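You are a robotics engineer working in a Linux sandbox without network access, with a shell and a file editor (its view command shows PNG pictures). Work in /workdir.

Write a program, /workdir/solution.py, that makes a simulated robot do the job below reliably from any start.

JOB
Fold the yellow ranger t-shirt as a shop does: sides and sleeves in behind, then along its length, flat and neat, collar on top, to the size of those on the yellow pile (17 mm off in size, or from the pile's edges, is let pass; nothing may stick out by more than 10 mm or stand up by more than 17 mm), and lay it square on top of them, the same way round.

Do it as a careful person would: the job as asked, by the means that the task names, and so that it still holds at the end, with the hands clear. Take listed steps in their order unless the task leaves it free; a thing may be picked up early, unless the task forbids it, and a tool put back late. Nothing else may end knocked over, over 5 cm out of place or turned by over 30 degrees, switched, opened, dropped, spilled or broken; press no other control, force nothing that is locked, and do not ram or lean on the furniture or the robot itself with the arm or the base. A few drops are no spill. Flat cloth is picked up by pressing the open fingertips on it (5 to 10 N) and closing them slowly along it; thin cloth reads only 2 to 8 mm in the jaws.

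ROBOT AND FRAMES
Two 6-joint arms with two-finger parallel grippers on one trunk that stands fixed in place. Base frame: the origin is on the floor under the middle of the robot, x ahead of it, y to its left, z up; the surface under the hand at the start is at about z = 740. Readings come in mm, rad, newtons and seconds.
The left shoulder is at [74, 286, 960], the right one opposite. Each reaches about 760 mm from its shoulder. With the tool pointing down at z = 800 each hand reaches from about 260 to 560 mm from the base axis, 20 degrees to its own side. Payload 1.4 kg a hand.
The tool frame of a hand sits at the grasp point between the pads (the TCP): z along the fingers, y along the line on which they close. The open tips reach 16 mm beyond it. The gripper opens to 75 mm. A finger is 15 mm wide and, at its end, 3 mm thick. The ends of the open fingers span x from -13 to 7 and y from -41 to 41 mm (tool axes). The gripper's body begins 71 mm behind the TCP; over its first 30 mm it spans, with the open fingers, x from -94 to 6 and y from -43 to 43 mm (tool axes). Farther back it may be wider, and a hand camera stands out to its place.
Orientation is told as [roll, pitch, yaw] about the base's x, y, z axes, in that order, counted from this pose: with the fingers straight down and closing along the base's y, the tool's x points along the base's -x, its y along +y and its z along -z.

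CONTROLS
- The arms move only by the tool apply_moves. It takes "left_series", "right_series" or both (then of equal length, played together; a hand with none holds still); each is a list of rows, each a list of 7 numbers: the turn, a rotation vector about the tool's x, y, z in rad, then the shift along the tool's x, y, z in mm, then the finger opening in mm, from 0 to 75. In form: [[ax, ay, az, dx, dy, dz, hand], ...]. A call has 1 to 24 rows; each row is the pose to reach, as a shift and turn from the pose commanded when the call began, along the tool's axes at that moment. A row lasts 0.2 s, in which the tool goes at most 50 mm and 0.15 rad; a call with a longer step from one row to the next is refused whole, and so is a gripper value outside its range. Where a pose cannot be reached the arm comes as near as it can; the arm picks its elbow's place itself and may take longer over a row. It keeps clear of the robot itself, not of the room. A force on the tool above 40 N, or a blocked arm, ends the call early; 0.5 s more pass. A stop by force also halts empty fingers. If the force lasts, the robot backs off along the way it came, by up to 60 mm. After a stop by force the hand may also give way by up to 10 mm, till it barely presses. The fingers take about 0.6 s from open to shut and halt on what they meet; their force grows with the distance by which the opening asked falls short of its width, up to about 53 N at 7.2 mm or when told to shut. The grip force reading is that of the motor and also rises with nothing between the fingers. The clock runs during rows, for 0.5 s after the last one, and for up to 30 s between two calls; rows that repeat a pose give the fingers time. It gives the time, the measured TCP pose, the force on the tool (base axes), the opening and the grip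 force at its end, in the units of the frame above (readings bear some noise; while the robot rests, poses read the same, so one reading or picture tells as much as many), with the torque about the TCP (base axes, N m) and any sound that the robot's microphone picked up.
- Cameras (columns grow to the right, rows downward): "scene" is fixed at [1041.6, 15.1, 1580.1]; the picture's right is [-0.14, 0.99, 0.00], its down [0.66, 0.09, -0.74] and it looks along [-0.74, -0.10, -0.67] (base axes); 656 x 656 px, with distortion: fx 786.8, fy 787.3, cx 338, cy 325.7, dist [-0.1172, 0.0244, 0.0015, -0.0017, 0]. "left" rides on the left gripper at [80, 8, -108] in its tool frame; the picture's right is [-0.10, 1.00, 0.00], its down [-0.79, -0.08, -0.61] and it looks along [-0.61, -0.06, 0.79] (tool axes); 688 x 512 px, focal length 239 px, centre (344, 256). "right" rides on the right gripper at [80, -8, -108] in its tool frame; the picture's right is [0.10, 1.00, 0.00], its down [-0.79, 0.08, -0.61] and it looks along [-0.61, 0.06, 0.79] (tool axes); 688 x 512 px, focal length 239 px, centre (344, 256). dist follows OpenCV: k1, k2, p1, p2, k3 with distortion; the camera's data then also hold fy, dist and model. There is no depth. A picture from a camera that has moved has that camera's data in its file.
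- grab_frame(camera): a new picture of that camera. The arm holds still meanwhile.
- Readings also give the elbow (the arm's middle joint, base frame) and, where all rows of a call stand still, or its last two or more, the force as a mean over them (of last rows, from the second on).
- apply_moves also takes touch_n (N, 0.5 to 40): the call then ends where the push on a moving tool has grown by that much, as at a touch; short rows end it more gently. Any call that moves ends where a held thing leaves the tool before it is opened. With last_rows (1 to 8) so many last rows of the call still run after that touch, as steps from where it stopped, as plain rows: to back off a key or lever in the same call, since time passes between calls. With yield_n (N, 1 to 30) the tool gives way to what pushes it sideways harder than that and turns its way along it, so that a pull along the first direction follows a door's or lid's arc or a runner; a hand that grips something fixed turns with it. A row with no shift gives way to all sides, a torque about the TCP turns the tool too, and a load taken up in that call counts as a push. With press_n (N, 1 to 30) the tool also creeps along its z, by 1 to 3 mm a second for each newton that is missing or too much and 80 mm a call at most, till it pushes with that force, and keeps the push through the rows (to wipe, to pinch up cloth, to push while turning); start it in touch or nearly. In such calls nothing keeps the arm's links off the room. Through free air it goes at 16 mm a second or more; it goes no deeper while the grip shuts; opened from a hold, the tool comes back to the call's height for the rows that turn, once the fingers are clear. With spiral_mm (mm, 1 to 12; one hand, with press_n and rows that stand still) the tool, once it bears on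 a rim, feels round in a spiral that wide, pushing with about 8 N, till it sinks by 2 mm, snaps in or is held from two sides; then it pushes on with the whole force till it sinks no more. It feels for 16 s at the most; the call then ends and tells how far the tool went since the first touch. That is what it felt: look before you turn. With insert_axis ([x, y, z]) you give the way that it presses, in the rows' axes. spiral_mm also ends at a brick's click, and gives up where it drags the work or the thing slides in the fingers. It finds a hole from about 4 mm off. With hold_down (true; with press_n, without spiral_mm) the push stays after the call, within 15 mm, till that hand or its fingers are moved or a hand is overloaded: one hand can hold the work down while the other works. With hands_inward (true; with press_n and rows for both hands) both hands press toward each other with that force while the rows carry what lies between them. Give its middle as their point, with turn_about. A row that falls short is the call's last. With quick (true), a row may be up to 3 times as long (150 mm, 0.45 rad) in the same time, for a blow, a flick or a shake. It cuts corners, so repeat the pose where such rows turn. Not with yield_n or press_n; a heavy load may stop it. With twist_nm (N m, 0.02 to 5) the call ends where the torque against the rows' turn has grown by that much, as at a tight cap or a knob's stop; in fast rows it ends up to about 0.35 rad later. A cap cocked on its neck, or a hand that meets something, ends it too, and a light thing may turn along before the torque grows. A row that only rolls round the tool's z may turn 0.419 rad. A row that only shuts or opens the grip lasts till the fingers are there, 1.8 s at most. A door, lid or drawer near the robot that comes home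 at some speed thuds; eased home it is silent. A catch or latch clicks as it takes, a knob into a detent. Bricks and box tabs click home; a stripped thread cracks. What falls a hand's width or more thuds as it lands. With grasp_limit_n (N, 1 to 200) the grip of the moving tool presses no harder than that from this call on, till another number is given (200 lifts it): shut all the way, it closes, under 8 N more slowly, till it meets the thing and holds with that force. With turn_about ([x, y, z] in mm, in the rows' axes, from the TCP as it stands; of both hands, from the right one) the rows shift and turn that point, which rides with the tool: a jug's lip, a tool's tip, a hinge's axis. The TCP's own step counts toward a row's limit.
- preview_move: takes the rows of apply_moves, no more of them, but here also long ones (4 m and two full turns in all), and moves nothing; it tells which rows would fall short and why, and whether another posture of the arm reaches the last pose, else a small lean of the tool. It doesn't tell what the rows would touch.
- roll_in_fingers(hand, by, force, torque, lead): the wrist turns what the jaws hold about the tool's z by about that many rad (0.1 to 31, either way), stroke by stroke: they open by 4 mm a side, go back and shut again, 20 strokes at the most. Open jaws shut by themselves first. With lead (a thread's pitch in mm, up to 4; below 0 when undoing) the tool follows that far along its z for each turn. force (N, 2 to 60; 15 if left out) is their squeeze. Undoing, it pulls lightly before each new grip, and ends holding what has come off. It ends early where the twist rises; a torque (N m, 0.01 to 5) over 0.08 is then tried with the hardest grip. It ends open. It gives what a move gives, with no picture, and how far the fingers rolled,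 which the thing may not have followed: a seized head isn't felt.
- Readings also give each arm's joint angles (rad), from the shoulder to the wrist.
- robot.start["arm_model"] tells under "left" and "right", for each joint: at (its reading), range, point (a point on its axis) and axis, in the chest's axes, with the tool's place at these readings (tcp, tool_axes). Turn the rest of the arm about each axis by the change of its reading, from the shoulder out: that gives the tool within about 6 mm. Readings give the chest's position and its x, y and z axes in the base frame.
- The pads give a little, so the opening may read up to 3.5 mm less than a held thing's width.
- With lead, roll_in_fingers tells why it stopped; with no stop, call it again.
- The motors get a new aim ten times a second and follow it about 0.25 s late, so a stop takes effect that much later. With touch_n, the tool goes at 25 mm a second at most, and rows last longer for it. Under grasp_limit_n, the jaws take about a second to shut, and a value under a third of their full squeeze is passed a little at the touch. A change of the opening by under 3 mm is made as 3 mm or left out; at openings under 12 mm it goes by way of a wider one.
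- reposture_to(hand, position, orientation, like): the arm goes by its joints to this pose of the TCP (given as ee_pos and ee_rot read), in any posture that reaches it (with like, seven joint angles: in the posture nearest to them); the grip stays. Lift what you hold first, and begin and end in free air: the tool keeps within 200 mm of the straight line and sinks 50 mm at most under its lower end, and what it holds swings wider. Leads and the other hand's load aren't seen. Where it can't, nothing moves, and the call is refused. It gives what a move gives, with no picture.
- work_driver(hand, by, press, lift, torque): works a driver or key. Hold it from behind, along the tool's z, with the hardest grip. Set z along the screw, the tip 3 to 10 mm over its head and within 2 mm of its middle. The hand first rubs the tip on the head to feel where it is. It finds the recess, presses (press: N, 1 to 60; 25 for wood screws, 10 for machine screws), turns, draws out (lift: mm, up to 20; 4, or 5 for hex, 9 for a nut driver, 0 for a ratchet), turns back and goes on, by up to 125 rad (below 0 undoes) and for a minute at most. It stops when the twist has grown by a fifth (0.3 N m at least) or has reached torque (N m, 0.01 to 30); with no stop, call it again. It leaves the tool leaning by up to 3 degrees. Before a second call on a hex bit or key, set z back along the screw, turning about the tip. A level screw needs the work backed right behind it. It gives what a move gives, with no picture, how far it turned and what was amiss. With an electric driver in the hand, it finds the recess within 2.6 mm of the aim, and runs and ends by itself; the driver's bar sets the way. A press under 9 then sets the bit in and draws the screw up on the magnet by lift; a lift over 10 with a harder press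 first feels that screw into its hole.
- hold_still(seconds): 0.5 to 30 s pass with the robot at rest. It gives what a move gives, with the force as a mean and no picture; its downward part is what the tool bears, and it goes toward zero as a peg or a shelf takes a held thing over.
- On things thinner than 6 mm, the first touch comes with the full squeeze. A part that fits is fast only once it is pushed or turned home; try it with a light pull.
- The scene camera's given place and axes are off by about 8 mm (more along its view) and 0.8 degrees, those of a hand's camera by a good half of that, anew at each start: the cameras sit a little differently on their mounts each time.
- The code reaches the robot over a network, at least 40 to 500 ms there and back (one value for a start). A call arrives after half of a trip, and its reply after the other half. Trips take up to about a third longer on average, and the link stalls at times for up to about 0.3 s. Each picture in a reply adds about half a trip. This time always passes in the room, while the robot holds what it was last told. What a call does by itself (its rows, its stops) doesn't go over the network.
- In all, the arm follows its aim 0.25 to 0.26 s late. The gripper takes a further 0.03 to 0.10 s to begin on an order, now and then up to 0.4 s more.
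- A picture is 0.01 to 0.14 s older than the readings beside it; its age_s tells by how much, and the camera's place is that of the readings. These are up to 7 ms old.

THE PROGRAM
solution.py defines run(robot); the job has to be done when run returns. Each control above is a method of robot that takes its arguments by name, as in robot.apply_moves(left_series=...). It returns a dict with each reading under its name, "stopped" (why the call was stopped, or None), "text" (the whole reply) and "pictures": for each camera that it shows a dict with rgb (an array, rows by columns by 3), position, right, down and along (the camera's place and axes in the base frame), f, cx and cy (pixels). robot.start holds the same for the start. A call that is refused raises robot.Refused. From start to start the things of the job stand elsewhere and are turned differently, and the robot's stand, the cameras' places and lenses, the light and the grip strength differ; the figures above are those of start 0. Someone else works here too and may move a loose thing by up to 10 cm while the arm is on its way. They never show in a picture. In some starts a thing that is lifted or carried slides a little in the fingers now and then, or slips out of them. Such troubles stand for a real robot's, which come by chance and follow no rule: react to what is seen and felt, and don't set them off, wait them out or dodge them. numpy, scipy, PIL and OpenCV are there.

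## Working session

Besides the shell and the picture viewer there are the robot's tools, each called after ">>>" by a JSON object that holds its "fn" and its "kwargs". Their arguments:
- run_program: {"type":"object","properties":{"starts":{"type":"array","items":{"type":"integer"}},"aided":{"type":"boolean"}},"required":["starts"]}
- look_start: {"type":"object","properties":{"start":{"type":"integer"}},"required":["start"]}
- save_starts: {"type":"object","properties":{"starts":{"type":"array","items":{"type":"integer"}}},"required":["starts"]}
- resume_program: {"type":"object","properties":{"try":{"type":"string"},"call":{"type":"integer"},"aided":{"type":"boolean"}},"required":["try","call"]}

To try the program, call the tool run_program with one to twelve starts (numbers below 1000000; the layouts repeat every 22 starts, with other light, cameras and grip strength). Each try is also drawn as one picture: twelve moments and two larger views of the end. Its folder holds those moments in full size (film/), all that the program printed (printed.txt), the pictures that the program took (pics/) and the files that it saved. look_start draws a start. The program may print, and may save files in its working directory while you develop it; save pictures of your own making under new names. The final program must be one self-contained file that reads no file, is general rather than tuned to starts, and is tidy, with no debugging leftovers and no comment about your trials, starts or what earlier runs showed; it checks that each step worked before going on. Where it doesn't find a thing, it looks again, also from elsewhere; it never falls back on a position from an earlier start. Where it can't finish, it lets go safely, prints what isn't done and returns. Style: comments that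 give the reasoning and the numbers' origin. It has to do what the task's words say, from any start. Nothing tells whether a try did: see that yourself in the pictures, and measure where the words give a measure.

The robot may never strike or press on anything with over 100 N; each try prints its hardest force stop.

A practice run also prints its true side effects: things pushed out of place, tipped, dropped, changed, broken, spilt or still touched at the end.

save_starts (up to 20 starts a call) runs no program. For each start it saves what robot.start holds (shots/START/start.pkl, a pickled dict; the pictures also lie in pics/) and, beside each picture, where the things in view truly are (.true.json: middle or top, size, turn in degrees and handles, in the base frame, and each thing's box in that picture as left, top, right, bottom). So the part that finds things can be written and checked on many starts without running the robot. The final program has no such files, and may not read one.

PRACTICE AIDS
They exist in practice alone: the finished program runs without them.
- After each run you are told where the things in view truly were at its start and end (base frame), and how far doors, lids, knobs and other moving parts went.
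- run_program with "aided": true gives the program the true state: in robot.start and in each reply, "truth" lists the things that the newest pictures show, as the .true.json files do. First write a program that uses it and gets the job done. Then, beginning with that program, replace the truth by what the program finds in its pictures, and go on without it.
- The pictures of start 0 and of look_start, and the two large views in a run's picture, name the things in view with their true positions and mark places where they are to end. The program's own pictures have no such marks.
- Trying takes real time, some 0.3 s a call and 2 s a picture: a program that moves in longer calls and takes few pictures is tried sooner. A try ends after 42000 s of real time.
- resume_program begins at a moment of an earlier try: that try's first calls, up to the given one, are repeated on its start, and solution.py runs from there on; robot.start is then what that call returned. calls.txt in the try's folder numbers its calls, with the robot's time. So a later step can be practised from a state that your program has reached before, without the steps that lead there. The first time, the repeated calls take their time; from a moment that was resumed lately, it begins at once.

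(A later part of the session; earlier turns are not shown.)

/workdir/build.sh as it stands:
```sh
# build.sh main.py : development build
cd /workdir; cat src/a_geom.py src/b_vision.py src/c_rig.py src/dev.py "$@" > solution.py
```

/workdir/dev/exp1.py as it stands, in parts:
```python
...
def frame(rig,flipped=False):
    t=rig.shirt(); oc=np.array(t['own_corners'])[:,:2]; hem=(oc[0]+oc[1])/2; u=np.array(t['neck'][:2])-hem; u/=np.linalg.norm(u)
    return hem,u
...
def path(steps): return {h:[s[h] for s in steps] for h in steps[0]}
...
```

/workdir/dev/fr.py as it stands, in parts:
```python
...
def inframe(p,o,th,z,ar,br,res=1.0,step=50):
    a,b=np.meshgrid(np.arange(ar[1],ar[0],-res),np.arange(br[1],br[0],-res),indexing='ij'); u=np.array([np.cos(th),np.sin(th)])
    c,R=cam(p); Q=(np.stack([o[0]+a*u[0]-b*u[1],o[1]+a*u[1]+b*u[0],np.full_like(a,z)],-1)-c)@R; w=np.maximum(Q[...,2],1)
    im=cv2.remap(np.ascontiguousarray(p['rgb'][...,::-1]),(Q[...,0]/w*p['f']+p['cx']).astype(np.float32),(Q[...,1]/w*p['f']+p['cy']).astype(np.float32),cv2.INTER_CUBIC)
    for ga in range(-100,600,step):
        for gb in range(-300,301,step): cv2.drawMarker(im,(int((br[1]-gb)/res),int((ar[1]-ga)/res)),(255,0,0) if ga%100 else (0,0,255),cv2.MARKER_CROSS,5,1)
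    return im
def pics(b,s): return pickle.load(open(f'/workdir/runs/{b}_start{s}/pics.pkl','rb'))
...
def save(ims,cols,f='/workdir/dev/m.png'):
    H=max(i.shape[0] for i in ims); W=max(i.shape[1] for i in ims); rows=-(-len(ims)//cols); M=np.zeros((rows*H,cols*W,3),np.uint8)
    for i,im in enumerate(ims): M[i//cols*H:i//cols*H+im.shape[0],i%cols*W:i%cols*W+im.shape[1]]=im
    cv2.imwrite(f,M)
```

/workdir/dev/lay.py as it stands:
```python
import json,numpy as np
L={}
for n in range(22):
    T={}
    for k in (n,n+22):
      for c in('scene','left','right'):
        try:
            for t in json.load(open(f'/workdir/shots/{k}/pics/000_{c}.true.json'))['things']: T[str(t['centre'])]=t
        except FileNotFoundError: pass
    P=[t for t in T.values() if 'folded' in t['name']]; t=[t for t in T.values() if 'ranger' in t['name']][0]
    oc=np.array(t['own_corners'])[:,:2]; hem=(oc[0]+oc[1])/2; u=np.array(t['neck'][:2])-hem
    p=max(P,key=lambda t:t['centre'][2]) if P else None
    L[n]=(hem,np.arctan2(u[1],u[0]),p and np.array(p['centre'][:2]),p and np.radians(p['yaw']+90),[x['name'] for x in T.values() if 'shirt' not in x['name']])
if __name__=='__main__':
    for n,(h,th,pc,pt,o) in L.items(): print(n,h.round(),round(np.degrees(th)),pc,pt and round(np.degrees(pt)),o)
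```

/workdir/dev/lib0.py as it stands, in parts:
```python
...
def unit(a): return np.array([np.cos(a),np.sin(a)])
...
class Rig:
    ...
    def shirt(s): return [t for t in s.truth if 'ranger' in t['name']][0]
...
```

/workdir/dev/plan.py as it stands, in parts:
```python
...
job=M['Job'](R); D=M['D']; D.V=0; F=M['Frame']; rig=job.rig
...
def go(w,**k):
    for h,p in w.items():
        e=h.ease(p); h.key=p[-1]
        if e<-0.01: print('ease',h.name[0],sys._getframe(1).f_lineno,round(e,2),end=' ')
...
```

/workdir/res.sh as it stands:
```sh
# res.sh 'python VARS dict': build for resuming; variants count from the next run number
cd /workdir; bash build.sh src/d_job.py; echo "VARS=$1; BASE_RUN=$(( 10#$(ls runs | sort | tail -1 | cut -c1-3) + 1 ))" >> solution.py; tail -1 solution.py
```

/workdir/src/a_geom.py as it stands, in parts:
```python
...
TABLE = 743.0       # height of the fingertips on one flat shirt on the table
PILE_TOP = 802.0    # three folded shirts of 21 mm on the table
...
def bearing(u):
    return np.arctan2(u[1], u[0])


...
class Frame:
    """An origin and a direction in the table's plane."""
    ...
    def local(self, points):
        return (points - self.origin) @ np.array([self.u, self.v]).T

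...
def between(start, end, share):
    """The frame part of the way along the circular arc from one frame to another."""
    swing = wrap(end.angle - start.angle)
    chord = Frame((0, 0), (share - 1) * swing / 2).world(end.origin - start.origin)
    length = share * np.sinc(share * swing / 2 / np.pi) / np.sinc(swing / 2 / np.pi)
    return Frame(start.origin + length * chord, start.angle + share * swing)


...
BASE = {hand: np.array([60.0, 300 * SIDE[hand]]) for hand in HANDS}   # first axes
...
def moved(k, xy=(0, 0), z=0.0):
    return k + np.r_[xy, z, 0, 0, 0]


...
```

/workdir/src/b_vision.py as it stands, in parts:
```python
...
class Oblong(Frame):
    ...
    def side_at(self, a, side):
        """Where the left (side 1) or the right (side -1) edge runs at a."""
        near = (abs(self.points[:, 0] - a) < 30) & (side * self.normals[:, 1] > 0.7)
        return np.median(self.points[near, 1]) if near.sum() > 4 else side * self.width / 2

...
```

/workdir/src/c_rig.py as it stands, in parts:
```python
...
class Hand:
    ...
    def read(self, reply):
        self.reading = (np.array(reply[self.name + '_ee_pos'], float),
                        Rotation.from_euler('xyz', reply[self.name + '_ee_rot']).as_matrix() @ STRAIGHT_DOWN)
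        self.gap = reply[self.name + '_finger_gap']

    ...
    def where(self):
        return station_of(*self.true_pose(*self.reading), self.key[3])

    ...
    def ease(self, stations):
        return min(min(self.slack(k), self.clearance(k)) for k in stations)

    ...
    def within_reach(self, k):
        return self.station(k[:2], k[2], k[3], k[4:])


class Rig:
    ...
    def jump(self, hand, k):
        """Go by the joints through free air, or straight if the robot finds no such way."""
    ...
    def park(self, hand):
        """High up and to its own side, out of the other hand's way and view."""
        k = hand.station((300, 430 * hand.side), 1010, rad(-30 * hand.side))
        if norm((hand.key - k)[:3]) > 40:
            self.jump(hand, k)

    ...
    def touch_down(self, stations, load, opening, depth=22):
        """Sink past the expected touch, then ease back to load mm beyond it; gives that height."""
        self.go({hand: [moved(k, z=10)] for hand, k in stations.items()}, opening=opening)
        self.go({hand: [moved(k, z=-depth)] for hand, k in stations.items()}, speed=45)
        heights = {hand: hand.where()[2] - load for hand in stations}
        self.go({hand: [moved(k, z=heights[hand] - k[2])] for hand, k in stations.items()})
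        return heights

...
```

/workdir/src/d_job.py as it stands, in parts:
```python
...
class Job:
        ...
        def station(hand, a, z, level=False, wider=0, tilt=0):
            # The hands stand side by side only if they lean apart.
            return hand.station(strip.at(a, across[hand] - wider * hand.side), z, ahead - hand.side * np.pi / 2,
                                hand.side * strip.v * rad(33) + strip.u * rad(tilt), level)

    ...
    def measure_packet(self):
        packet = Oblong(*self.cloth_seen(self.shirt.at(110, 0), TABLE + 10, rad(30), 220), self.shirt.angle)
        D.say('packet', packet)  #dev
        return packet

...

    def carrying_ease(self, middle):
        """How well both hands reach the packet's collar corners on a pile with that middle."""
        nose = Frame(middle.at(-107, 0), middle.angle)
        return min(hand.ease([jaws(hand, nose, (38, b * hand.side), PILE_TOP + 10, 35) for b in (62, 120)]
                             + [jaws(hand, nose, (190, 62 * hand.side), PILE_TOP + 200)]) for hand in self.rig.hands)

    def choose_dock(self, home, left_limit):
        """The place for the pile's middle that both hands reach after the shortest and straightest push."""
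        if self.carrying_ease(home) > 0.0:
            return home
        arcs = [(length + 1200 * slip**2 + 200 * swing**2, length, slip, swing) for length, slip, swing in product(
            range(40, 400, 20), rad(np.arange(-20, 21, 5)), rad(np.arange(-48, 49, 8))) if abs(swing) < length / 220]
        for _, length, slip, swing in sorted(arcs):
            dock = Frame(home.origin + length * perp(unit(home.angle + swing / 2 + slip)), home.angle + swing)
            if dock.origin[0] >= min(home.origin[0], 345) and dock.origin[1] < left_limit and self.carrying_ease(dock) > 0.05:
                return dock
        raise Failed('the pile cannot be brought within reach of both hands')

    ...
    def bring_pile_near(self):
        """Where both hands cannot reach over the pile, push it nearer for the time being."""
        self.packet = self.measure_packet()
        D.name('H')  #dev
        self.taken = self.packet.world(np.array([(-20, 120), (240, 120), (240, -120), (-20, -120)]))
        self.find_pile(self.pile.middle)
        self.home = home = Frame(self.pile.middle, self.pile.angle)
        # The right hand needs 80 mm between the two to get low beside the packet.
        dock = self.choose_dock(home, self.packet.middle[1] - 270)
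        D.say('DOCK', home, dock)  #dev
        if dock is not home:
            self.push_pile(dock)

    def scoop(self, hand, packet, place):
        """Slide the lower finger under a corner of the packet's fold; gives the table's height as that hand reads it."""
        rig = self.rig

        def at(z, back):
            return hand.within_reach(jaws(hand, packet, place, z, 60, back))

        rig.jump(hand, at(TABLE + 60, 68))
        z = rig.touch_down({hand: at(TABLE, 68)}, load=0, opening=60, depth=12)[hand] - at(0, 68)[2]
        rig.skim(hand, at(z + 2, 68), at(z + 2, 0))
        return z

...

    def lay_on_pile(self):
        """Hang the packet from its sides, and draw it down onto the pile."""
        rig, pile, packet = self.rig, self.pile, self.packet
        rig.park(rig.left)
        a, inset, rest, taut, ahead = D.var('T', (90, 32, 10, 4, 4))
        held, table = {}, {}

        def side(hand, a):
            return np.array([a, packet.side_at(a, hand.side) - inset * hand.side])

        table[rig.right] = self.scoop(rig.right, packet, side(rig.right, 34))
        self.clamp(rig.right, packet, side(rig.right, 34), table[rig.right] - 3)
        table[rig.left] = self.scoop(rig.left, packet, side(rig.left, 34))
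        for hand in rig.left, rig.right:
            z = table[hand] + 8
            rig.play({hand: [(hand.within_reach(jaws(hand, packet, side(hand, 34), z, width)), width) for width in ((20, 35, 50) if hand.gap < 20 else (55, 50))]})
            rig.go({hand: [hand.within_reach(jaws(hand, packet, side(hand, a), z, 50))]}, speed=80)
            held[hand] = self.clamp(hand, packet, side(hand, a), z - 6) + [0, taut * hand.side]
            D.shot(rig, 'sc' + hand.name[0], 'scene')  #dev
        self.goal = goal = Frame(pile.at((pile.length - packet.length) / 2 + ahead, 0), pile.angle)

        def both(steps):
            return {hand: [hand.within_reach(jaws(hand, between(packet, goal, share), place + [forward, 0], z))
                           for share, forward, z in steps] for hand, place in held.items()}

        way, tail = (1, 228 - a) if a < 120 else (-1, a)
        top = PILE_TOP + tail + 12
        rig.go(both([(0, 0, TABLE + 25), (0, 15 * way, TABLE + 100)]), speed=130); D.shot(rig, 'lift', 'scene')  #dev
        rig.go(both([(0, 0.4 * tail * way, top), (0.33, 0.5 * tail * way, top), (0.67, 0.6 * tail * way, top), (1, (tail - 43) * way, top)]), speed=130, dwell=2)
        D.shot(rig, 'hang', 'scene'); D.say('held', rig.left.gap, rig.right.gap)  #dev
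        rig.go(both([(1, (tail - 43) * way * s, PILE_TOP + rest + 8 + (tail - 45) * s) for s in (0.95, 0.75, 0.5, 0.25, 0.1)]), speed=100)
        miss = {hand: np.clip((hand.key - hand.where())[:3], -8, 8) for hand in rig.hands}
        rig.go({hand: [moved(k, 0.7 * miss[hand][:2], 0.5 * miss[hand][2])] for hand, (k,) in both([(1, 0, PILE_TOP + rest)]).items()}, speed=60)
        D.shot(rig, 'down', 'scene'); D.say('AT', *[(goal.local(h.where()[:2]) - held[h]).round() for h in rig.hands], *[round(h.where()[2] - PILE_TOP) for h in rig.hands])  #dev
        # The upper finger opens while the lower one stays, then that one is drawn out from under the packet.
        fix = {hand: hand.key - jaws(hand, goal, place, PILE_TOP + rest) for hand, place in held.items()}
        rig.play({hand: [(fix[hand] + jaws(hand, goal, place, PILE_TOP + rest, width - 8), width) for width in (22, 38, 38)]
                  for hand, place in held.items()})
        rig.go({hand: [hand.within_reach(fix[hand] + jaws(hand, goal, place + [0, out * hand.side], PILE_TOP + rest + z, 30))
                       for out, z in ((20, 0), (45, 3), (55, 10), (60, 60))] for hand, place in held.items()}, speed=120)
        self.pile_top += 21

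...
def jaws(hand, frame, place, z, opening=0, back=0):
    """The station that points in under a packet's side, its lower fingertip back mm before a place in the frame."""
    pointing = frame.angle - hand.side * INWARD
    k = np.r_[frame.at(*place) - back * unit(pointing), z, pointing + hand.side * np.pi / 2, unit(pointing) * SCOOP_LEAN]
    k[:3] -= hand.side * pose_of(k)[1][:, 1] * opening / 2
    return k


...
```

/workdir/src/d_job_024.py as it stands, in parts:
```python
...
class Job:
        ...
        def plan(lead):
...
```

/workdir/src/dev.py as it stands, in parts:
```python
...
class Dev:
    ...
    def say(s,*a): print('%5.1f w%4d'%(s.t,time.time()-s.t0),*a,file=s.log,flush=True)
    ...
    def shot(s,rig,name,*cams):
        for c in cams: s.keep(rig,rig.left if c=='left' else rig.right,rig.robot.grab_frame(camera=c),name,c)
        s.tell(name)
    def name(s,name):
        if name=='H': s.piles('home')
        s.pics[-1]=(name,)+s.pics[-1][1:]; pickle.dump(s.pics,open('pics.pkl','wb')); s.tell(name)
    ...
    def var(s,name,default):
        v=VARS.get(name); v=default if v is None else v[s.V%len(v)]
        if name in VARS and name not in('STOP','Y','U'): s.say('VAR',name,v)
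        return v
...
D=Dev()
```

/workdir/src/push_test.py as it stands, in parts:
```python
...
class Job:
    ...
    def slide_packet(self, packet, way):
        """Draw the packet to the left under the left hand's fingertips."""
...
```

```bash
cd /workdir; cat dev/plan.py dev/fake.py; ls shots | head -3; ls shots | wc -l
```

```text
import sys,os,pickle; sys.path.insert(0,'/workdir/dev'); from lay import L; import numpy as np,time
os.makedirs('/tmp/dry_start0',exist_ok=True); os.chdir('/tmp/dry_start0'); M={}; exec(open('/workdir/solution.py').read(),M); L[9]=(0,0,np.array([500.,-496]),-.384,0)
class R: start=pickle.load(open('/workdir/shots/0/start.pkl','rb'))
job=M['Job'](R); D=M['D']; D.V=0; F=M['Frame']; rig=job.rig
D.say=lambda *a:print('[%s %s %s]'%(a[4],int(a[6][1]),a[8]) if a[0]=='PUSH' else a if a[0] not in('AT',) else '',end=' '); D.shot=lambda *a:0; D.name=D.shot
def go(w,**k):
    for h,p in w.items():
        e=h.ease(p); h.key=p[-1]
        if e<-0.01: print('ease',h.name[0],sys._getframe(1).f_lineno,round(e,2),end=' ')
rig.go=go; rig.jump=lambda h,k:go({h:[k]}); M['Hand'].where=lambda s:s.key; rig.play=lambda *a,**k:1
def pile(f,l=212):
    p=M['Oblong'].__new__(M['Oblong']); F.__init__(p,f.at(-l/2,0),f.angle); p.length=l; p.width=189; p.middle=f.origin; p.points=p.normals=np.zeros((0,2)); return p
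def fp(spot):
    l=sys._getframe(1).f_locals; job.pile=pile(M['between'](l['start'],l['end'],l['shares'][-1]))
job.find_pile=fp; job.measure_placed=lambda n:0; job.scoop=lambda h,p,pl:go({h:[M["jaws"](h,p,pl,745,60,b) for b in (68,0)]+[M["jaws"](h,p,pl,745)]})
for n,(_,_,pc,pt,_) in L.items():
    home=job.home=F(np.array(pc)-[8,7],pt+.02); job.pile=pile(home); t=time.time(); dock=job.choose_dock(home,-200); print(n,home,dock,round(time.time()-t,1),end=' ')
    if dock is not home: job.push_pile(dock)
    job.packet=pile(F((450,60),0)); job.lay_on_pile(); job.put_pile_back(); print()
import sys,pickle,json,os,inspect,numpy as np,cv2,time
sys.path.insert(0,'/workdir/dev')
from lay import L
from scipy.spatial.transform import Rotation
# dry run: an ideal arm, cloth drawn where the program expects it
class Fake:
    class Refused(Exception): pass
    def __init__(s,M,n):
        s.M=M; s.start=pickle.load(open(f'/workdir/shots/{n}/start.pkl','rb')); s.lay=L[n]; s.r=dict(s.start); s.R0=M['STRAIGHT_DOWN']
        s.P={h:(np.array(s.r[h+'_ee_pos']),Rotation.from_euler('xyz',s.r[h+'_ee_rot']).as_matrix()@s.R0) for h in('left','right')}; s.mount={}
        for h,(p,R) in s.P.items(): c,A=M['camera_pose'](s.start['pictures'][h]); s.mount[h]=(R.T@(c-p),R.T@A)
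    def out(s):
        for h,(p,R) in s.P.items(): s.r[h+'_ee_pos']=(p+[0,0,max(0,743-(p+R@s.M['TIPS'])[2])]).tolist(); s.r[h+'_ee_rot']=Rotation.from_matrix(R@s.R0).as_euler('xyz').tolist()
        return dict(s.r)
    def reposture_to(s,hand,position,orientation,like): s.P[hand]=(np.array(position),Rotation.from_euler('xyz',orientation).as_matrix()@s.R0); s.r['t']+=1.5; s.r[hand+'_joint angles']=like; return s.out()
    def apply_moves(s,**kw):
        for h in('left','right'):
            rows=kw.get(h+'_series')
            if rows:
                a=np.array([[0]*7]+rows); assert len(rows)<=24; T=s.M['turn']
                assert np.linalg.norm(np.diff(a[:,3:6],axis=0),axis=1).max()<=50,'step'
                w=max(np.linalg.norm(s.M['turn_vector'](T(x[:3]).T@T(y[:3]))) for x,y in zip(a,a[1:])); assert w<=0.15,('turn',w)
                p,R=s.P[h]; s.P[h]=(p+R@a[-1,3:6],R@T(a[-1,:3])); n=len(rows); s.r[h+'_finger_gap']=max(4,rows[-1][6])
                if 'insert_axis' in kw and n==3: s.P[h]=(s.P[h][0]+30*R@kw['insert_axis'],s.P[h][1])
        s.r['t']+=n*.2+.8; return s.out()
    def hold_still(s,seconds): return s.out()
    def grab_frame(s,camera):
        M=s.M; F=M['Frame']
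        if camera=='scene': return {'pictures':{'scene':s.start['pictures']['scene']}}
        st=inspect.stack(); names=[f.function for f in st]; job=[f.frame.f_locals['self'] for f in st if type(f.frame.f_locals.get('self')).__name__=='Job'][0]
        p,R=s.P[camera]; c=p+R@s.mount[camera][0]; A=R@s.mount[camera][1]
        v,u=np.mgrid[:512:2,:688:2]; ray=np.stack([(u-344)/239,(v-256)/239,np.ones(u.shape)],-1)@A.T; im=np.full((256,344,3),(150,140,130),np.uint8)
        def draw(poly,z,col):
            xy=c[:2]+ray[...,:2]*((z-c[2])/np.minimum(ray[...,2],-1e-3))[...,None]; m=np.zeros((2400,2400),np.uint8); cv2.fillPoly(m,[np.round(poly+1200).astype(np.int32)],1)
            im[cv2.remap(m,(xy[...,0]+1200).astype(np.float32),(xy[...,1]+1200).astype(np.float32),cv2.INTER_NEAREST)>0]=col
        box=lambda a0,a1,w:np.array([(a0,w),(a1,w),(a1,-w),(a0,-w)],float); Y=(170,130,40); S=M['SHIRT']; placed=getattr(job,'placed',False)
        if 'fold_second_side' in names: sh=job.shirt.world(np.c_[S[:,0],np.maximum(S[:,1]*job.side,-96)*job.side])
        elif 'fold_in_half' in names and 'view' in names and s.r['left_finger_gap']<6: sh=job.shirt.world(box(112,332,94))
        elif 'swing_round' in names or 'fold_in_half' in names: sh=job.shirt.world(box(0,432,94))
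        elif job.pile_top>810: sh=None; placed=True
        elif 'lay_on_pile' in names or 'bring_pile_near' in names: sh=job.shirt.world(box(0,215,94))
        else: sh=F(s.lay[0],s.lay[1]).world(S)
        if not placed: draw(sh,743,Y)
        pile=F(s.lay[2],s.lay[3]) if s.lay[2] is not None else F((512,-476),0)
        if 'push_pile' in names: l=st[names.index('push_pile')].frame.f_locals; s.pile=M['between'](l['start'],l['end'],l['shares'][-1])
        pile=getattr(s,'pile',pile)
        for z in (750,765,780,792): draw(pile.world(box(-113,102,90)),z,Y)
        draw(pile.world(box(-60,0,40)),802,(50,110,45))
        return {'pictures':{camera:dict(rgb=cv2.resize(im,(688,512)),position=c,right=A[:,0],down=A[:,1],along=A[:,2],f=239.,cx=344.5,cy=256.5)}}
if __name__=='__main__':
    for n in sys.argv[1:]:
        d=f'/tmp/dry_start{n}'; os.makedirs(d,exist_ok=True); os.chdir(d); M={}; exec(open('/workdir/solution.py').read(),M)
        M['pickle']=type('P',(),{'dump':staticmethod(lambda *a:0)}); f=Fake(M,int(n)%22); M['run'](f)
        print('--',n,'t',round(f.r['t']),[l.strip()[:3]+l.strip()[11:].replace('PATH slack','') for l in open('log.txt') if 'PATH' in l or 'UNR' in l or 'Error' in l or 'Failed' in l])
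0
1
10
40
```

```bash
cd /workdir; cat > dev/far.py <<'E'
import sys; sys.path.insert(0,'/workdir/dev')
from fr import *
ims=[]
for s in (4510,4651,4750):
    P=pics('037',s); p=[p for n,c,p in P if c=='right'][0]
    ims.append(inframe(p,(0,0),0,740,(100,1100),(-800,500),3,100))
save(ims,3)
E
python dev/far.py
```

```text
(no output)
```

View /workdir/dev/m.png

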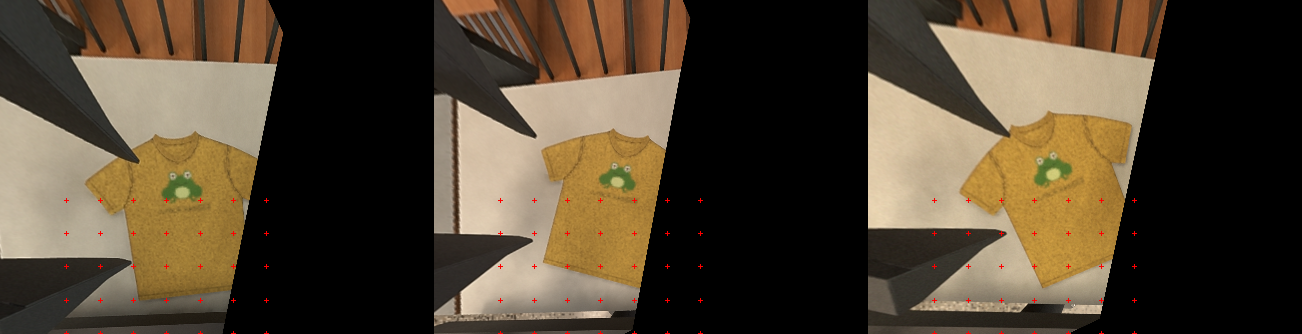

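```bash
cd /workdir; cp src/d_job.py src/d_job_040.py; cp src/d_job_038.py src/d_job.py; python - <<'E'
p='src/d_job.py'; s=open(p).read()
a=s.index("    def carrying_ease(self, middle):"); b=s.index("    def choose_dock(")
s=s[:a]+'''    def carrying_ease(self, middle):
        """How well both hands reach along a pile with that middle, from its far edge to its near one."""
        nose = Frame(middle.at(-107, 0), middle.angle)
        return min(hand.ease([jaws(hand, nose, (38, b * hand.side), PILE_TOP + 10, 35) for b in (62, 120)]
                             + [jaws(hand, nose, (215, 62 * hand.side), PILE_TOP + 35)]) for hand in self.rig.hands)

'''+s[b:]
s=s.replace("self.choose_dock(home, self.packet.middle[1] - 270)","self.choose_dock(home, self.packet.middle[1] - 240)")
s=s.replace("        # The right hand needs 80 mm between the two to get low beside the packet.\n","")
a=s.index("    def scoop(self"); 
s=s[:a]+'''    def slide_packet(self, shift):
        """Draw the packet along under two fingertips, set near its collar so that the rest trails."""
        rig, hand = self.rig, self.rig.left
        start = self.packet.at(135, 0)
        end = hand.station(start + shift, TABLE + 8, np.clip(bearing(start + shift - BASE[hand.name]), -0.4, 0.4), level=True)
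        start = moved(end, -shift)
        rig.park(rig.right)
        rig.jump(hand, moved(start, z=70))
        z = rig.touch_down({hand: start}, load=10, opening=75)[hand] - start[2]
        rig.go({hand: [moved(end, z=z)]}, speed=90)
        rig.go({hand: [moved(end, z=30), hand.within_reach(moved(end, z=80))]})
        self.shirt = Frame(self.packet.origin + shift, self.packet.angle)
        self.packet = self.measure_packet()
        D.name('slid')  #dev

'''+s[a:]
a=s.index("    def lay_on_pile(self):"); b=s.index("        miss = {hand: np.clip((hand.key - hand.where())[:3], -8, 8) for hand in rig.hands}")
s=s[:a]+'''    def lay_on_pile(self):
        """Lift the packet's fold, slide it round to the pile's far edge, and draw it up over that."""
        rig, pile, packet = self.rig, self.pile, self.packet
        a, inset, high, peel, edge, rest, taut, ahead, over, push = D.var('T', (34, 32, 95, 45, 225, 10, 3, 0, 10, 0))
        self.goal = goal = Frame(pile.at((pile.length - packet.length) / 2 + ahead, 0), pile.angle)
        behind = Frame(goal.at(edge - a, 0), goal.angle)
        short = (behind.origin - packet.at(peel, 0)) @ unit((goal.angle + packet.angle) / 2)
        room = max(0, 275 - (packet.at(0, 0) - pile.middle) @ pile.v)
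        D.say('SLIDE', round(short), round(room))  #dev
        if short > 0 and not push or room > 10:
            self.slide_packet(max(short + 12, 0) * packet.u + room * packet.v)
            packet, short = self.packet, 0
        rig.park(rig.left)
        held = {}
        for hand in rig.right, rig.left:
            self.scoop(hand, packet, np.array([a, packet.side_at(a, hand.side) - inset * hand.side]))
            held[hand] = packet.local(hand.where()[:2]) + [0, taut * hand.side]

        def both(steps):
            return {hand: [hand.within_reach(jaws(hand, frame, place, z)) for frame, z in steps] for hand, place in held.items()}

        def shifted(frame, a, b=0):
            return Frame(frame.at(a, b), frame.angle)

        if short > 0:
            rig.go(both([(packet, TABLE + 10), (shifted(packet, short + 12), TABLE + 10)]), speed=70)
            packet = shifted(packet, short + 12)
            D.shot(rig, 'pushed', 'scene')  #dev
        lifted = shifted(packet, peel)
        rig.go(both([(packet, TABLE + 25), (shifted(packet, 0.35 * peel), TABLE + 0.65 * high), (lifted, TABLE + high)]), speed=120)
        D.shot(rig, 'lift', 'scene')  #dev
        rig.go(both([(between(lifted, behind, share), TABLE + high) for share in (0.25, 0.5, 0.75, 1)]
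                    + [(shifted(behind, 0, -over), TABLE + high)]), speed=110)
        D.shot(rig, 'side', 'scene'); D.say('held', rig.left.gap, rig.right.gap)  #dev
        rig.go(both([(shifted(behind, -20), TABLE + high), (shifted(goal, 110), PILE_TOP + rest + 12)]), speed=90)
        D.shot(rig, 'half', 'scene')  #dev
        rig.go(both([(shifted(goal, 18), PILE_TOP + rest + 8)]), speed=90)
'''+s[b:]
open(p,'w').write(s)
p='dev/plan.py'; s=open(p).read()
s=s.replace("job.choose_dock(home,-200)","job.choose_dock(home,-195)").replace("job.packet=pile(F((450,60),0)); job.lay_on_pile()","job.packet=pile(F((455,45),0)); job.measure_packet=lambda:pile(F(job.shirt.at(106,0),0)); rig.touch_down=lambda s,**k:{h:748 for h in s}; job.lay_on_pile()")
open(p,'w').write(s)
E
bash build.sh src/d_job.py; python dev/plan.py 2>&1 | cut -c1-260
```

```text
0 (346,-595 -28.9) (382,-337 3.1) 1.7 [14 0 1.0] ('SLIDE', 62, 0) ('held', 75.1, 75.1) Traceback (most recent call last):
  File "/workdir/dev/plan.py", line 19, in <module>
    job.packet=pile(F((455,45),0)); job.measure_packet=lambda:pile(F(job.shirt.at(106,0),0)); rig.touch_down=lambda s,**k:{h:748 for h in s}; job.lay_on_pile(); job.put_pile_back(); print()
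                                                                                                                                              ~~~~~~~~~~~~~~~^^
  File "<string>", line 1208, in lay_on_pile
  File "<string>", line 1189, in both
ValueError: too many values to unpack (expected 2)
```

```bash
cd /workdir; sed -i 's/both(\[(1, 0, PILE_TOP + rest)\])/both([(goal, PILE_TOP + rest)])/' src/d_job.py; bash build.sh src/d_job.py; python dev/plan.py 2>&1 | sed "s/('held', 75.1, 75.1)//" | cut -c1-220
```

```text
0 (346,-595 -28.9) (382,-337 3.1) 1.8 [14 0 1.0] ('SLIDE', 62, 0)   [-2 0 1.0] 
1 (355,-494 30.1) (348,-374 6.1) 0.0 [-50 0 1.0] ('SLIDE', 17, 0)   [-6 0 0.5] [-6 40 1.0] 
2 (339,-495 -23.9) (356,-356 0.1) 0.4 [19 0 1.0] ('SLIDE', 46, 0)   [3 0 1.0] 
3 (434,-314 19.1) (424,-275 11.1) 0.0 [-30 0 1.0] ('SLIDE', 83, 0)   [-30 0 1.0] 
4 (290,-419 -0.9) (291,-379 -0.9) 0.0 [-8 0 1.0] ('SLIDE', -15, 0)   [-8 0 1.0] 
5 (323,-515 16.1) (328,-375 0.1) 0.0 [-38 0 1.0] ('SLIDE', 18, 0)   [-4 0 0.75] ease r 1125 -0.01 [-4 40 1.0] 
6 (372,-449 -21.9) (393,-331 2.1) 0.3 [14 0 1.0] ('SLIDE', 76, 0)   [14 0 1.0] 
7 (404,-491 -10.9) (412,-331 5.1) 0.4 [3 0 1.0] ('SLIDE', 86, 0)   [3 0 1.0] 
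8 (344,-477 6.1) (351,-377 6.1) 0.1 [-25 0 1.0] ('SLIDE', 19, 0)   [9 0 1.0] 
9 (492,-503 -20.9) (486,-223 3.1) 2.0 [18 0 1.0] ('SLIDE', 170, 0)   [-15 0 1.0] 
10 (384,-480 -13.9) (386,-340 2.1) 0.4 [13 0 1.0] ('SLIDE', 70, 0)   [-3 0 1.0] 
11 (368,-352 -9.9) (372,-312 -1.9) 0.0 [14 0 1.0] ('SLIDE', 69, 0)   [14 0 1.0] 
12 (433,-374 -3.9) (433,-294 4.1) 0.1 [3 0 1.0] ('SLIDE', 111, 0)   [3 0 1.0] 
13 (442,-392 0.1) (436,-312 8.1) 0.1 [3 0 1.0] ('SLIDE', 102, 0)   [3 0 1.0] 
14 (392,-293 7.1) (392,-293 7.1) 0.0 ('SLIDE', 62, 0) ease l 1152 -0.02   
15 (381,-625 20.1) (349,-367 4.1) 0.6 [-23 0 1.0] ('SLIDE', 25, 0) ease l 1152 -0.01   [-7 0 0.375] [-7 40 1.0] 
16 (393,-426 -4.9) (389,-346 11.1) 0.1 [14 0 1.0] ('SLIDE', 41, 0)   [14 0 1.0] 
17 (412,-487 14.1) (387,-349 6.1) 0.2 [-14 0 1.0] ('SLIDE', 57, 0)   [-14 0 0.875] [-14 40 1.0] 
18 (335,-409 12.1) (336,-369 4.1) 0.0 [-47 0 1.0] ('SLIDE', 12, 0)   [-14 0 1.0] 
19 (492,-498 -30.9) (496,-198 9.1) 2.7 [24 0 1.0] ('SLIDE', 167, 12)   [-10 0 1.0] 
20 (486,-559 -11.9) (480,-239 4.1) 1.8 [6 0 1.0] ('SLIDE', 160, 0)   [-11 0 1.0] 
21 (354,-342 -7.9) (359,-302 -7.9) 0.0 [-8 0 1.0] ('SLIDE', 74, 0)   [-8 0 1.0] 
```

```bash
cd /workdir; bash res.sh "{'T':[(34,32,95,45,225,10,3,0,10,0),(34,32,95,45,225,10,3,0,10,1),(34,32,85,35,225,10,6,0,20,0)]}"; python dev/fake.py 3 9 2>&1 | cut -c1-300; python -c "
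print([22*(219+i)+l for i,l in enumerate([14,3,21,12,11,4,9,7,13,16,8,6])])"
```

```text
VARS={'T':[(34,32,95,45,225,10,3,0,10,0),(34,32,95,45,225,10,3,0,10,1),(34,32,85,35,225,10,6,0,20,0)]}; BASE_RUN=41
-- 3 t 220 ['40. l -0.06 4 [ 161.  215. 1108.] [-80.  32. -26.]']
-- 9 t 225 []
[4832, 4843, 4883, 4896, 4917, 4932, 4959, 4979, 5007, 5032, 5046, 5066]
```

>>> {"fn": "run_program", "kwargs": {"starts": [4832,4843,4883,4896,4917,4932,4959,4979,5007,5032,5046,5066], "aided": true}}

```text
start 4832: the program ran to its end; ended at 197 s after 152 calls; force stops 0; side effects: ranger pile was pushed out of place; picture: runs/041_start4832/film.png
truly, at the start (base frame, mm): yellow ranger t-shirt middle [537.0, 94.0, 742.0], its own corners (two of the hem, then the upper outer ends) [[278.0, 213.0, 742.0], [342.0, -114.0, 742.0], [698.0, -132.0, 743.0], [601.0, 364.0, 743.0]], the middle of its top edge [736.0, 133.0, 742.0], 100% lying open; folded yellow t-shirt middle [400.0, -286.0, 792.0], turned -84.0 degrees; folded yellow t-shirt middle [412.0, -282.0, 771.0], turned -83.0 degrees; folded yellow t-shirt middle [406.0, -279.0, 750.0], turned -86.0 degrees
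truly, at the end (base frame, mm): yellow ranger t-shirt middle [400.0, -268.0, 809.0], its own corners (two of the hem, then the upper outer ends) [[475.0, -197.0, 783.0], [494.0, -292.0, 798.0], [442.0, -251.0, 803.0], [438.0, -302.0, 821.0]], the middle of its top edge [499.0, -244.0, 785.0], 28% lying open; folded yellow t-shirt middle [368.0, -317.0, 792.0], turned -143.0 degrees; folded yellow t-shirt middle [393.0, -285.0, 771.0], turned -83.0 degrees; folded yellow t-shirt middle [393.0, -282.0, 750.0], turned -86.0 degrees

start 4843: the program ran to its end; ended at 234 s after 163 calls; force stops 0; side effects: none; picture: runs/041_start4843/film.png
truly, at the start (base frame, mm): yellow ranger t-shirt middle [441.0, 60.0, 742.0], its own corners (two of the hem, then the upper outer ends) [[234.0, 256.0, 742.0], [189.0, -74.0, 742.0], [520.0, -205.0, 741.0], [587.0, 294.0, 743.0]], the middle of its top edge [642.0, 33.0, 742.0], 100% lying open; folded yellow t-shirt middle [442.0, -307.0, 793.0], turned -72.0 degrees; folded yellow t-shirt middle [453.0, -305.0, 772.0], turned -71.0 degrees; folded yellow t-shirt middle [446.0, -300.0, 751.0], turned -74.0 degrees
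truly, at the end (base frame, mm): yellow ranger t-shirt middle [426.0, -310.0, 801.0], its own corners (two of the hem, then the upper outer ends) [[494.0, -253.0, 758.0], [521.0, -320.0, 749.0], [448.0, -252.0, 801.0], [367.0, -277.0, 811.0]], the middle of its top edge [504.0, -277.0, 752.0], 26% lying open; folded yellow t-shirt middle [342.0, -346.0, 792.0], turned -70.0 degrees; folded yellow t-shirt middle [373.0, -337.0, 771.0], turned -69.0 degrees; folded yellow t-shirt middle [383.0, -328.0, 750.0], turned -72.0 degrees

start 4883: the program ran to its end; ended at 229 s after 175 calls; force stops 0; side effects: none; picture: runs/041_start4883/film.png
truly, at the start (base frame, mm): yellow ranger t-shirt middle [414.0, 74.0, 742.0], its own corners (two of the hem, then the upper outer ends) [[174.0, 228.0, 742.0], [192.0, -104.0, 742.0], [542.0, -172.0, 743.0], [515.0, 332.0, 743.0]], the middle of its top edge [617.0, 85.0, 742.0], 100% lying open; folded yellow t-shirt middle [362.0, -335.0, 792.0], turned -99.0 degrees; folded yellow t-shirt middle [371.0, -344.0, 771.0], turned -98.0 degrees; folded yellow t-shirt middle [366.0, -340.0, 750.0], turned -100.0 degrees
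truly, at the end (base frame, mm): yellow ranger t-shirt middle [380.0, -214.0, 768.0], its own corners (two of the hem, then the upper outer ends) [[414.0, -154.0, 757.0], [468.0, -215.0, 752.0], [412.0, -202.0, 748.0], [358.0, -184.0, 775.0]], the middle of its top edge [457.0, -183.0, 765.0], 17% lying open; folded yellow t-shirt middle [343.0, -367.0, 792.0], turned -81.0 degrees; folded yellow t-shirt middle [359.0, -351.0, 771.0], turned -75.0 degrees; folded yellow t-shirt middle [349.0, -350.0, 750.0], turned -79.0 degrees
EXC the pile was not found

start 4896: the program ran to its end; ended at 291 s after 180 calls; force stops 0; side effects: ranger pile was pushed out of place; picture: runs/041_start4896/film.png
truly, at the start (base frame, mm): yellow ranger t-shirt middle [429.0, 110.0, 742.0], its own corners (two of the hem, then the upper outer ends) [[207.0, 289.0, 742.0], [189.0, -43.0, 742.0], [530.0, -148.0, 743.0], [557.0, 356.0, 743.0]], the middle of its top edge [632.0, 99.0, 742.0], 100% lying open; folded yellow t-shirt middle [441.0, -367.0, 792.0], turned -95.0 degrees; folded yellow t-shirt middle [452.0, -372.0, 771.0], turned -94.0 degrees; folded yellow t-shirt middle [446.0, -368.0, 750.0], turned -96.0 degrees
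truly, at the end (base frame, mm): yellow ranger t-shirt middle [440.0, -245.0, 760.0], its own corners (two of the hem, then the upper outer ends) [[434.0, -179.0, 748.0], [504.0, -192.0, 747.0], [414.0, -231.0, 754.0], [460.0, -212.0, 745.0]], the middle of its top edge [458.0, -154.0, 742.0], 21% lying open; folded yellow t-shirt middle [374.0, -393.0, 792.0], turned -95.0 degrees; folded yellow t-shirt middle [376.0, -393.0, 771.0], turned -84.0 degrees; folded yellow t-shirt middle [376.0, -389.0, 750.0], turned -86.0 degrees
EXC the pile was not found

start 4917: the program ran to its end; ended at 218 s after 166 calls; force stops 0; side effects: none; picture: runs/041_start4917/film.png
truly, at the start (base frame, mm): yellow ranger t-shirt middle [512.0, 94.0, 742.0], its own corners (two of the hem, then the upper outer ends) [[244.0, 191.0, 742.0], [334.0, -129.0, 742.0], [691.0, -118.0, 743.0], [554.0, 367.0, 743.0]], the middle of its top edge [707.0, 148.0, 742.0], 100% lying open; folded yellow t-shirt middle [376.0, -346.0, 792.0], turned -101.0 degrees; folded yellow t-shirt middle [385.0, -357.0, 771.0], turned -100.0 degrees; folded yellow t-shirt middle [380.0, -349.0, 750.0], turned -102.0 degrees
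truly, at the end (base frame, mm): yellow ranger t-shirt middle [355.0, -350.0, 814.0], its own corners (two of the hem, then the upper outer ends) [[456.0, -347.0, 810.0], [426.0, -409.0, 811.0], [374.0, -419.0, 811.0], [358.0, -385.0, 826.0]], the middle of its top edge [464.0, -366.0, 805.0], 28% lying open; folded yellow t-shirt middle [347.0, -343.0, 792.0], turned -105.0 degrees; folded yellow t-shirt middle [386.0, -359.0, 771.0], turned -99.0 degrees; folded yellow t-shirt middle [380.0, -354.0, 750.0], turned -102.0 degrees
EXC the pile was not found

start 4932: the program ran to its end; ended at 235 s after 174 calls; force stops 0; side effects: none; picture: runs/041_start4932/film.png
truly, at the start (base frame, mm): yellow ranger t-shirt middle [421.0, -91.0, 742.0], its own corners (two of the hem, then the upper outer ends) [[186.0, 70.0, 742.0], [193.0, -263.0, 742.0], [541.0, -341.0, 743.0], [530.0, 164.0, 743.0]], the middle of its top edge [624.0, -87.0, 742.0], 100% lying open; folded yellow t-shirt middle [298.0, -412.0, 792.0], turned -92.0 degrees; folded yellow t-shirt middle [308.0, -415.0, 771.0], turned -91.0 degrees; folded yellow t-shirt middle [302.0, -411.0, 750.0], turned -94.0 degrees
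truly, at the end (base frame, mm): yellow ranger t-shirt middle [330.0, -411.0, 808.0], its own corners (two of the hem, then the upper outer ends) [[404.0, -362.0, 782.0], [411.0, -446.0, 790.0], [383.0, -404.0, 807.0], [369.0, -449.0, 819.0]], the middle of its top edge [413.0, -405.0, 770.0], 26% lying open; folded yellow t-shirt middle [274.0, -419.0, 792.0], turned -100.0 degrees; folded yellow t-shirt middle [290.0, -420.0, 771.0], turned -95.0 degrees; folded yellow t-shirt middle [290.0, -418.0, 750.0], turned -95.0 degrees

start 4959: the program ran to its end; ended at 273 s after 175 calls; force stops 0; side effects: ranger pile was pushed out of place; picture: runs/041_start4959/film.png
truly, at the start (base frame, mm): yellow ranger t-shirt middle [489.0, -21.0, 742.0], its own corners (two of the hem, then the upper outer ends) [[314.0, 205.0, 742.0], [220.0, -115.0, 742.0], [527.0, -295.0, 743.0], [671.0, 188.0, 743.0]], the middle of its top edge [683.0, -79.0, 742.0], 100% lying open
truly, at the end (base frame, mm): yellow ranger t-shirt middle [535.0, -384.0, 768.0], its own corners (two of the hem, then the upper outer ends) [[578.0, -402.0, 760.0], [622.0, -357.0, 756.0], [552.0, -420.0, 792.0], [561.0, -382.0, 766.0]], the middle of its top edge [621.0, -445.0, 750.0], 16% lying open; folded yellow t-shirt middle [385.0, -476.0, 792.0], turned -119.0 degrees; folded yellow t-shirt middle [404.0, -472.0, 771.0], turned -126.0 degrees; folded yellow t-shirt middle [403.0, -466.0, 750.0], turned -126.0 degrees

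start 4979: the program ran to its end; ended at 227 s after 166 calls; force stops 0; side effects: none; picture: runs/041_start4979/film.png
truly, at the start (base frame, mm): yellow ranger t-shirt middle [519.0, -52.0, 742.0], its own corners (two of the hem, then the upper outer ends) [[252.0, 50.0, 742.0], [338.0, -272.0, 742.0], [694.0, -266.0, 743.0], [565.0, 222.0, 743.0]], the middle of its top edge [715.0, 0.0, 742.0], 100% lying open; folded yellow t-shirt middle [412.0, -484.0, 792.0], turned -102.0 degrees; folded yellow t-shirt middle [421.0, -495.0, 771.0], turned -101.0 degrees; folded yellow t-shirt middle [416.0, -487.0, 750.0], turned -103.0 degrees
truly, at the end (base frame, mm): yellow ranger t-shirt middle [400.0, -491.0, 812.0], its own corners (two of the hem, then the upper outer ends) [[483.0, -470.0, 809.0], [459.0, -549.0, 811.0], [391.0, -602.0, 808.0], [441.0, -472.0, 807.0]], the middle of its top edge [500.0, -533.0, 785.0], 31% lying open; folded yellow t-shirt middle [386.0, -481.0, 792.0], turned -103.0 degrees; folded yellow t-shirt middle [418.0, -491.0, 771.0], turned -103.0 degrees; folded yellow t-shirt middle [412.0, -488.0, 750.0], turned -104.0 degrees

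start 5007: the program ran to its end; ended at 254 s after 166 calls; force stops 0; side effects: none; picture: runs/041_start5007/film.png
truly, at the start (base frame, mm): yellow ranger t-shirt middle [496.0, 13.0, 742.0], its own corners (two of the hem, then the upper outer ends) [[237.0, 132.0, 742.0], [301.0, -195.0, 742.0], [657.0, -213.0, 743.0], [560.0, 283.0, 743.0]], the middle of its top edge [695.0, 52.0, 742.0], 100% lying open; folded yellow t-shirt middle [450.0, -385.0, 792.0], turned -91.0 degrees; folded yellow t-shirt middle [461.0, -387.0, 771.0], turned -90.0 degrees; folded yellow t-shirt middle [454.0, -383.0, 750.0], turned -93.0 degrees
truly, at the end (base frame, mm): yellow ranger t-shirt middle [441.0, -386.0, 808.0], its own corners (two of the hem, then the upper outer ends) [[526.0, -357.0, 768.0], [517.0, -413.0, 787.0], [479.0, -432.0, 812.0], [476.0, -429.0, 826.0]], the middle of its top edge [529.0, -392.0, 768.0], 25% lying open; folded yellow t-shirt middle [368.0, -388.0, 792.0], turned -87.0 degrees; folded yellow t-shirt middle [403.0, -387.0, 771.0], turned -89.0 degrees; folded yellow t-shirt middle [412.0, -386.0, 750.0], turned -93.0 degrees
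EXC the cloth does not show four edges

start 5032: the program ran to its end; ended at 223 s after 180 calls; force stops 0; side effects: none; picture: runs/041_start5032/film.png
truly, at the start (base frame, mm): yellow ranger t-shirt middle [479.0, 128.0, 742.0], its own corners (two of the hem, then the upper outer ends) [[221.0, 250.0, 742.0], [282.0, -78.0, 742.0], [637.0, -99.0, 743.0], [546.0, 397.0, 743.0]], the middle of its top edge [679.0, 165.0, 742.0], 100% lying open; folded yellow t-shirt middle [401.0, -419.0, 792.0], turned -96.0 degrees; folded yellow t-shirt middle [410.0, -426.0, 771.0], turned -95.0 degrees; folded yellow t-shirt middle [405.0, -422.0, 750.0], turned -98.0 degrees
truly, at the end (base frame, mm): yellow ranger t-shirt middle [398.0, -426.0, 813.0], its own corners (two of the hem, then the upper outer ends) [[492.0, -398.0, 798.0], [473.0, -507.0, 804.0], [351.0, -506.0, 811.0], [410.0, -416.0, 813.0]], the middle of its top edge [499.0, -461.0, 788.0], 28% lying open; folded yellow t-shirt middle [363.0, -424.0, 792.0], turned -95.0 degrees; folded yellow t-shirt middle [404.0, -429.0, 771.0], turned -96.0 degrees; folded yellow t-shirt middle [397.0, -429.0, 750.0], turned -98.0 degrees
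EXC the pile was not found

start 5046: the program ran to its end; ended at 227 s after 158 calls; force stops 0; side effects: none; picture: runs/041_start5046/film.png
truly, at the start (base frame, mm): yellow ranger t-shirt middle [492.0, 52.0, 742.0], its own corners (two of the hem, then the upper outer ends) [[241.0, 187.0, 742.0], [284.0, -143.0, 742.0], [639.0, -183.0, 743.0], [573.0, 317.0, 743.0]], the middle of its top edge [693.0, 78.0, 742.0], 100% lying open; folded yellow t-shirt middle [352.0, -470.0, 792.0], turned -85.0 degrees; folded yellow t-shirt middle [364.0, -466.0, 771.0], turned -84.0 degrees; folded yellow t-shirt middle [358.0, -464.0, 750.0], turned -86.0 degrees
truly, at the end (base frame, mm): yellow ranger t-shirt middle [339.0, -453.0, 810.0], its own corners (two of the hem, then the upper outer ends) [[436.0, -401.0, 802.0], [423.0, -510.0, 812.0], [362.0, -455.0, 808.0], [384.0, -490.0, 814.0]], the middle of its top edge [445.0, -422.0, 798.0], 26% lying open; folded yellow t-shirt middle [324.0, -488.0, 792.0], turned -89.0 degrees; folded yellow t-shirt middle [378.0, -507.0, 771.0], turned -76.0 degrees; folded yellow t-shirt middle [364.0, -471.0, 750.0], turned -79.0 degrees

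start 5066: the program ran to its end; ended at 233 s after 177 calls; force stops 0; side effects: none; picture: runs/041_start5066/film.png
truly, at the start (base frame, mm): yellow ranger t-shirt middle [406.0, 2.0, 742.0], its own corners (two of the hem, then the upper outer ends) [[170.0, 161.0, 742.0], [180.0, -172.0, 742.0], [529.0, -247.0, 743.0], [513.0, 258.0, 743.0]], the middle of its top edge [609.0, 8.0, 742.0], 100% lying open; folded yellow t-shirt middle [380.0, -442.0, 792.0], turned -113.0 degrees; folded yellow t-shirt middle [387.0, -446.0, 771.0], turned -112.0 degrees; folded yellow t-shirt middle [383.0, -437.0, 750.0], turned -114.0 degrees
truly, at the end (base frame, mm): yellow ranger t-shirt middle [374.0, -439.0, 811.0], its own corners (two of the hem, then the upper outer ends) [[446.0, -467.0, 813.0], [432.0, -517.0, 809.0], [435.0, -414.0, 813.0], [406.0, -349.0, 770.0]], the middle of its top edge [474.0, -474.0, 791.0], 30% lying open; folded yellow t-shirt middle [358.0, -439.0, 792.0], turned -116.0 degrees; folded yellow t-shirt middle [384.0, -445.0, 771.0], turned -113.0 degrees; folded yellow t-shirt middle [379.0, -441.0, 750.0], turned -115.0 degrees
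EXC the pile was not found
```

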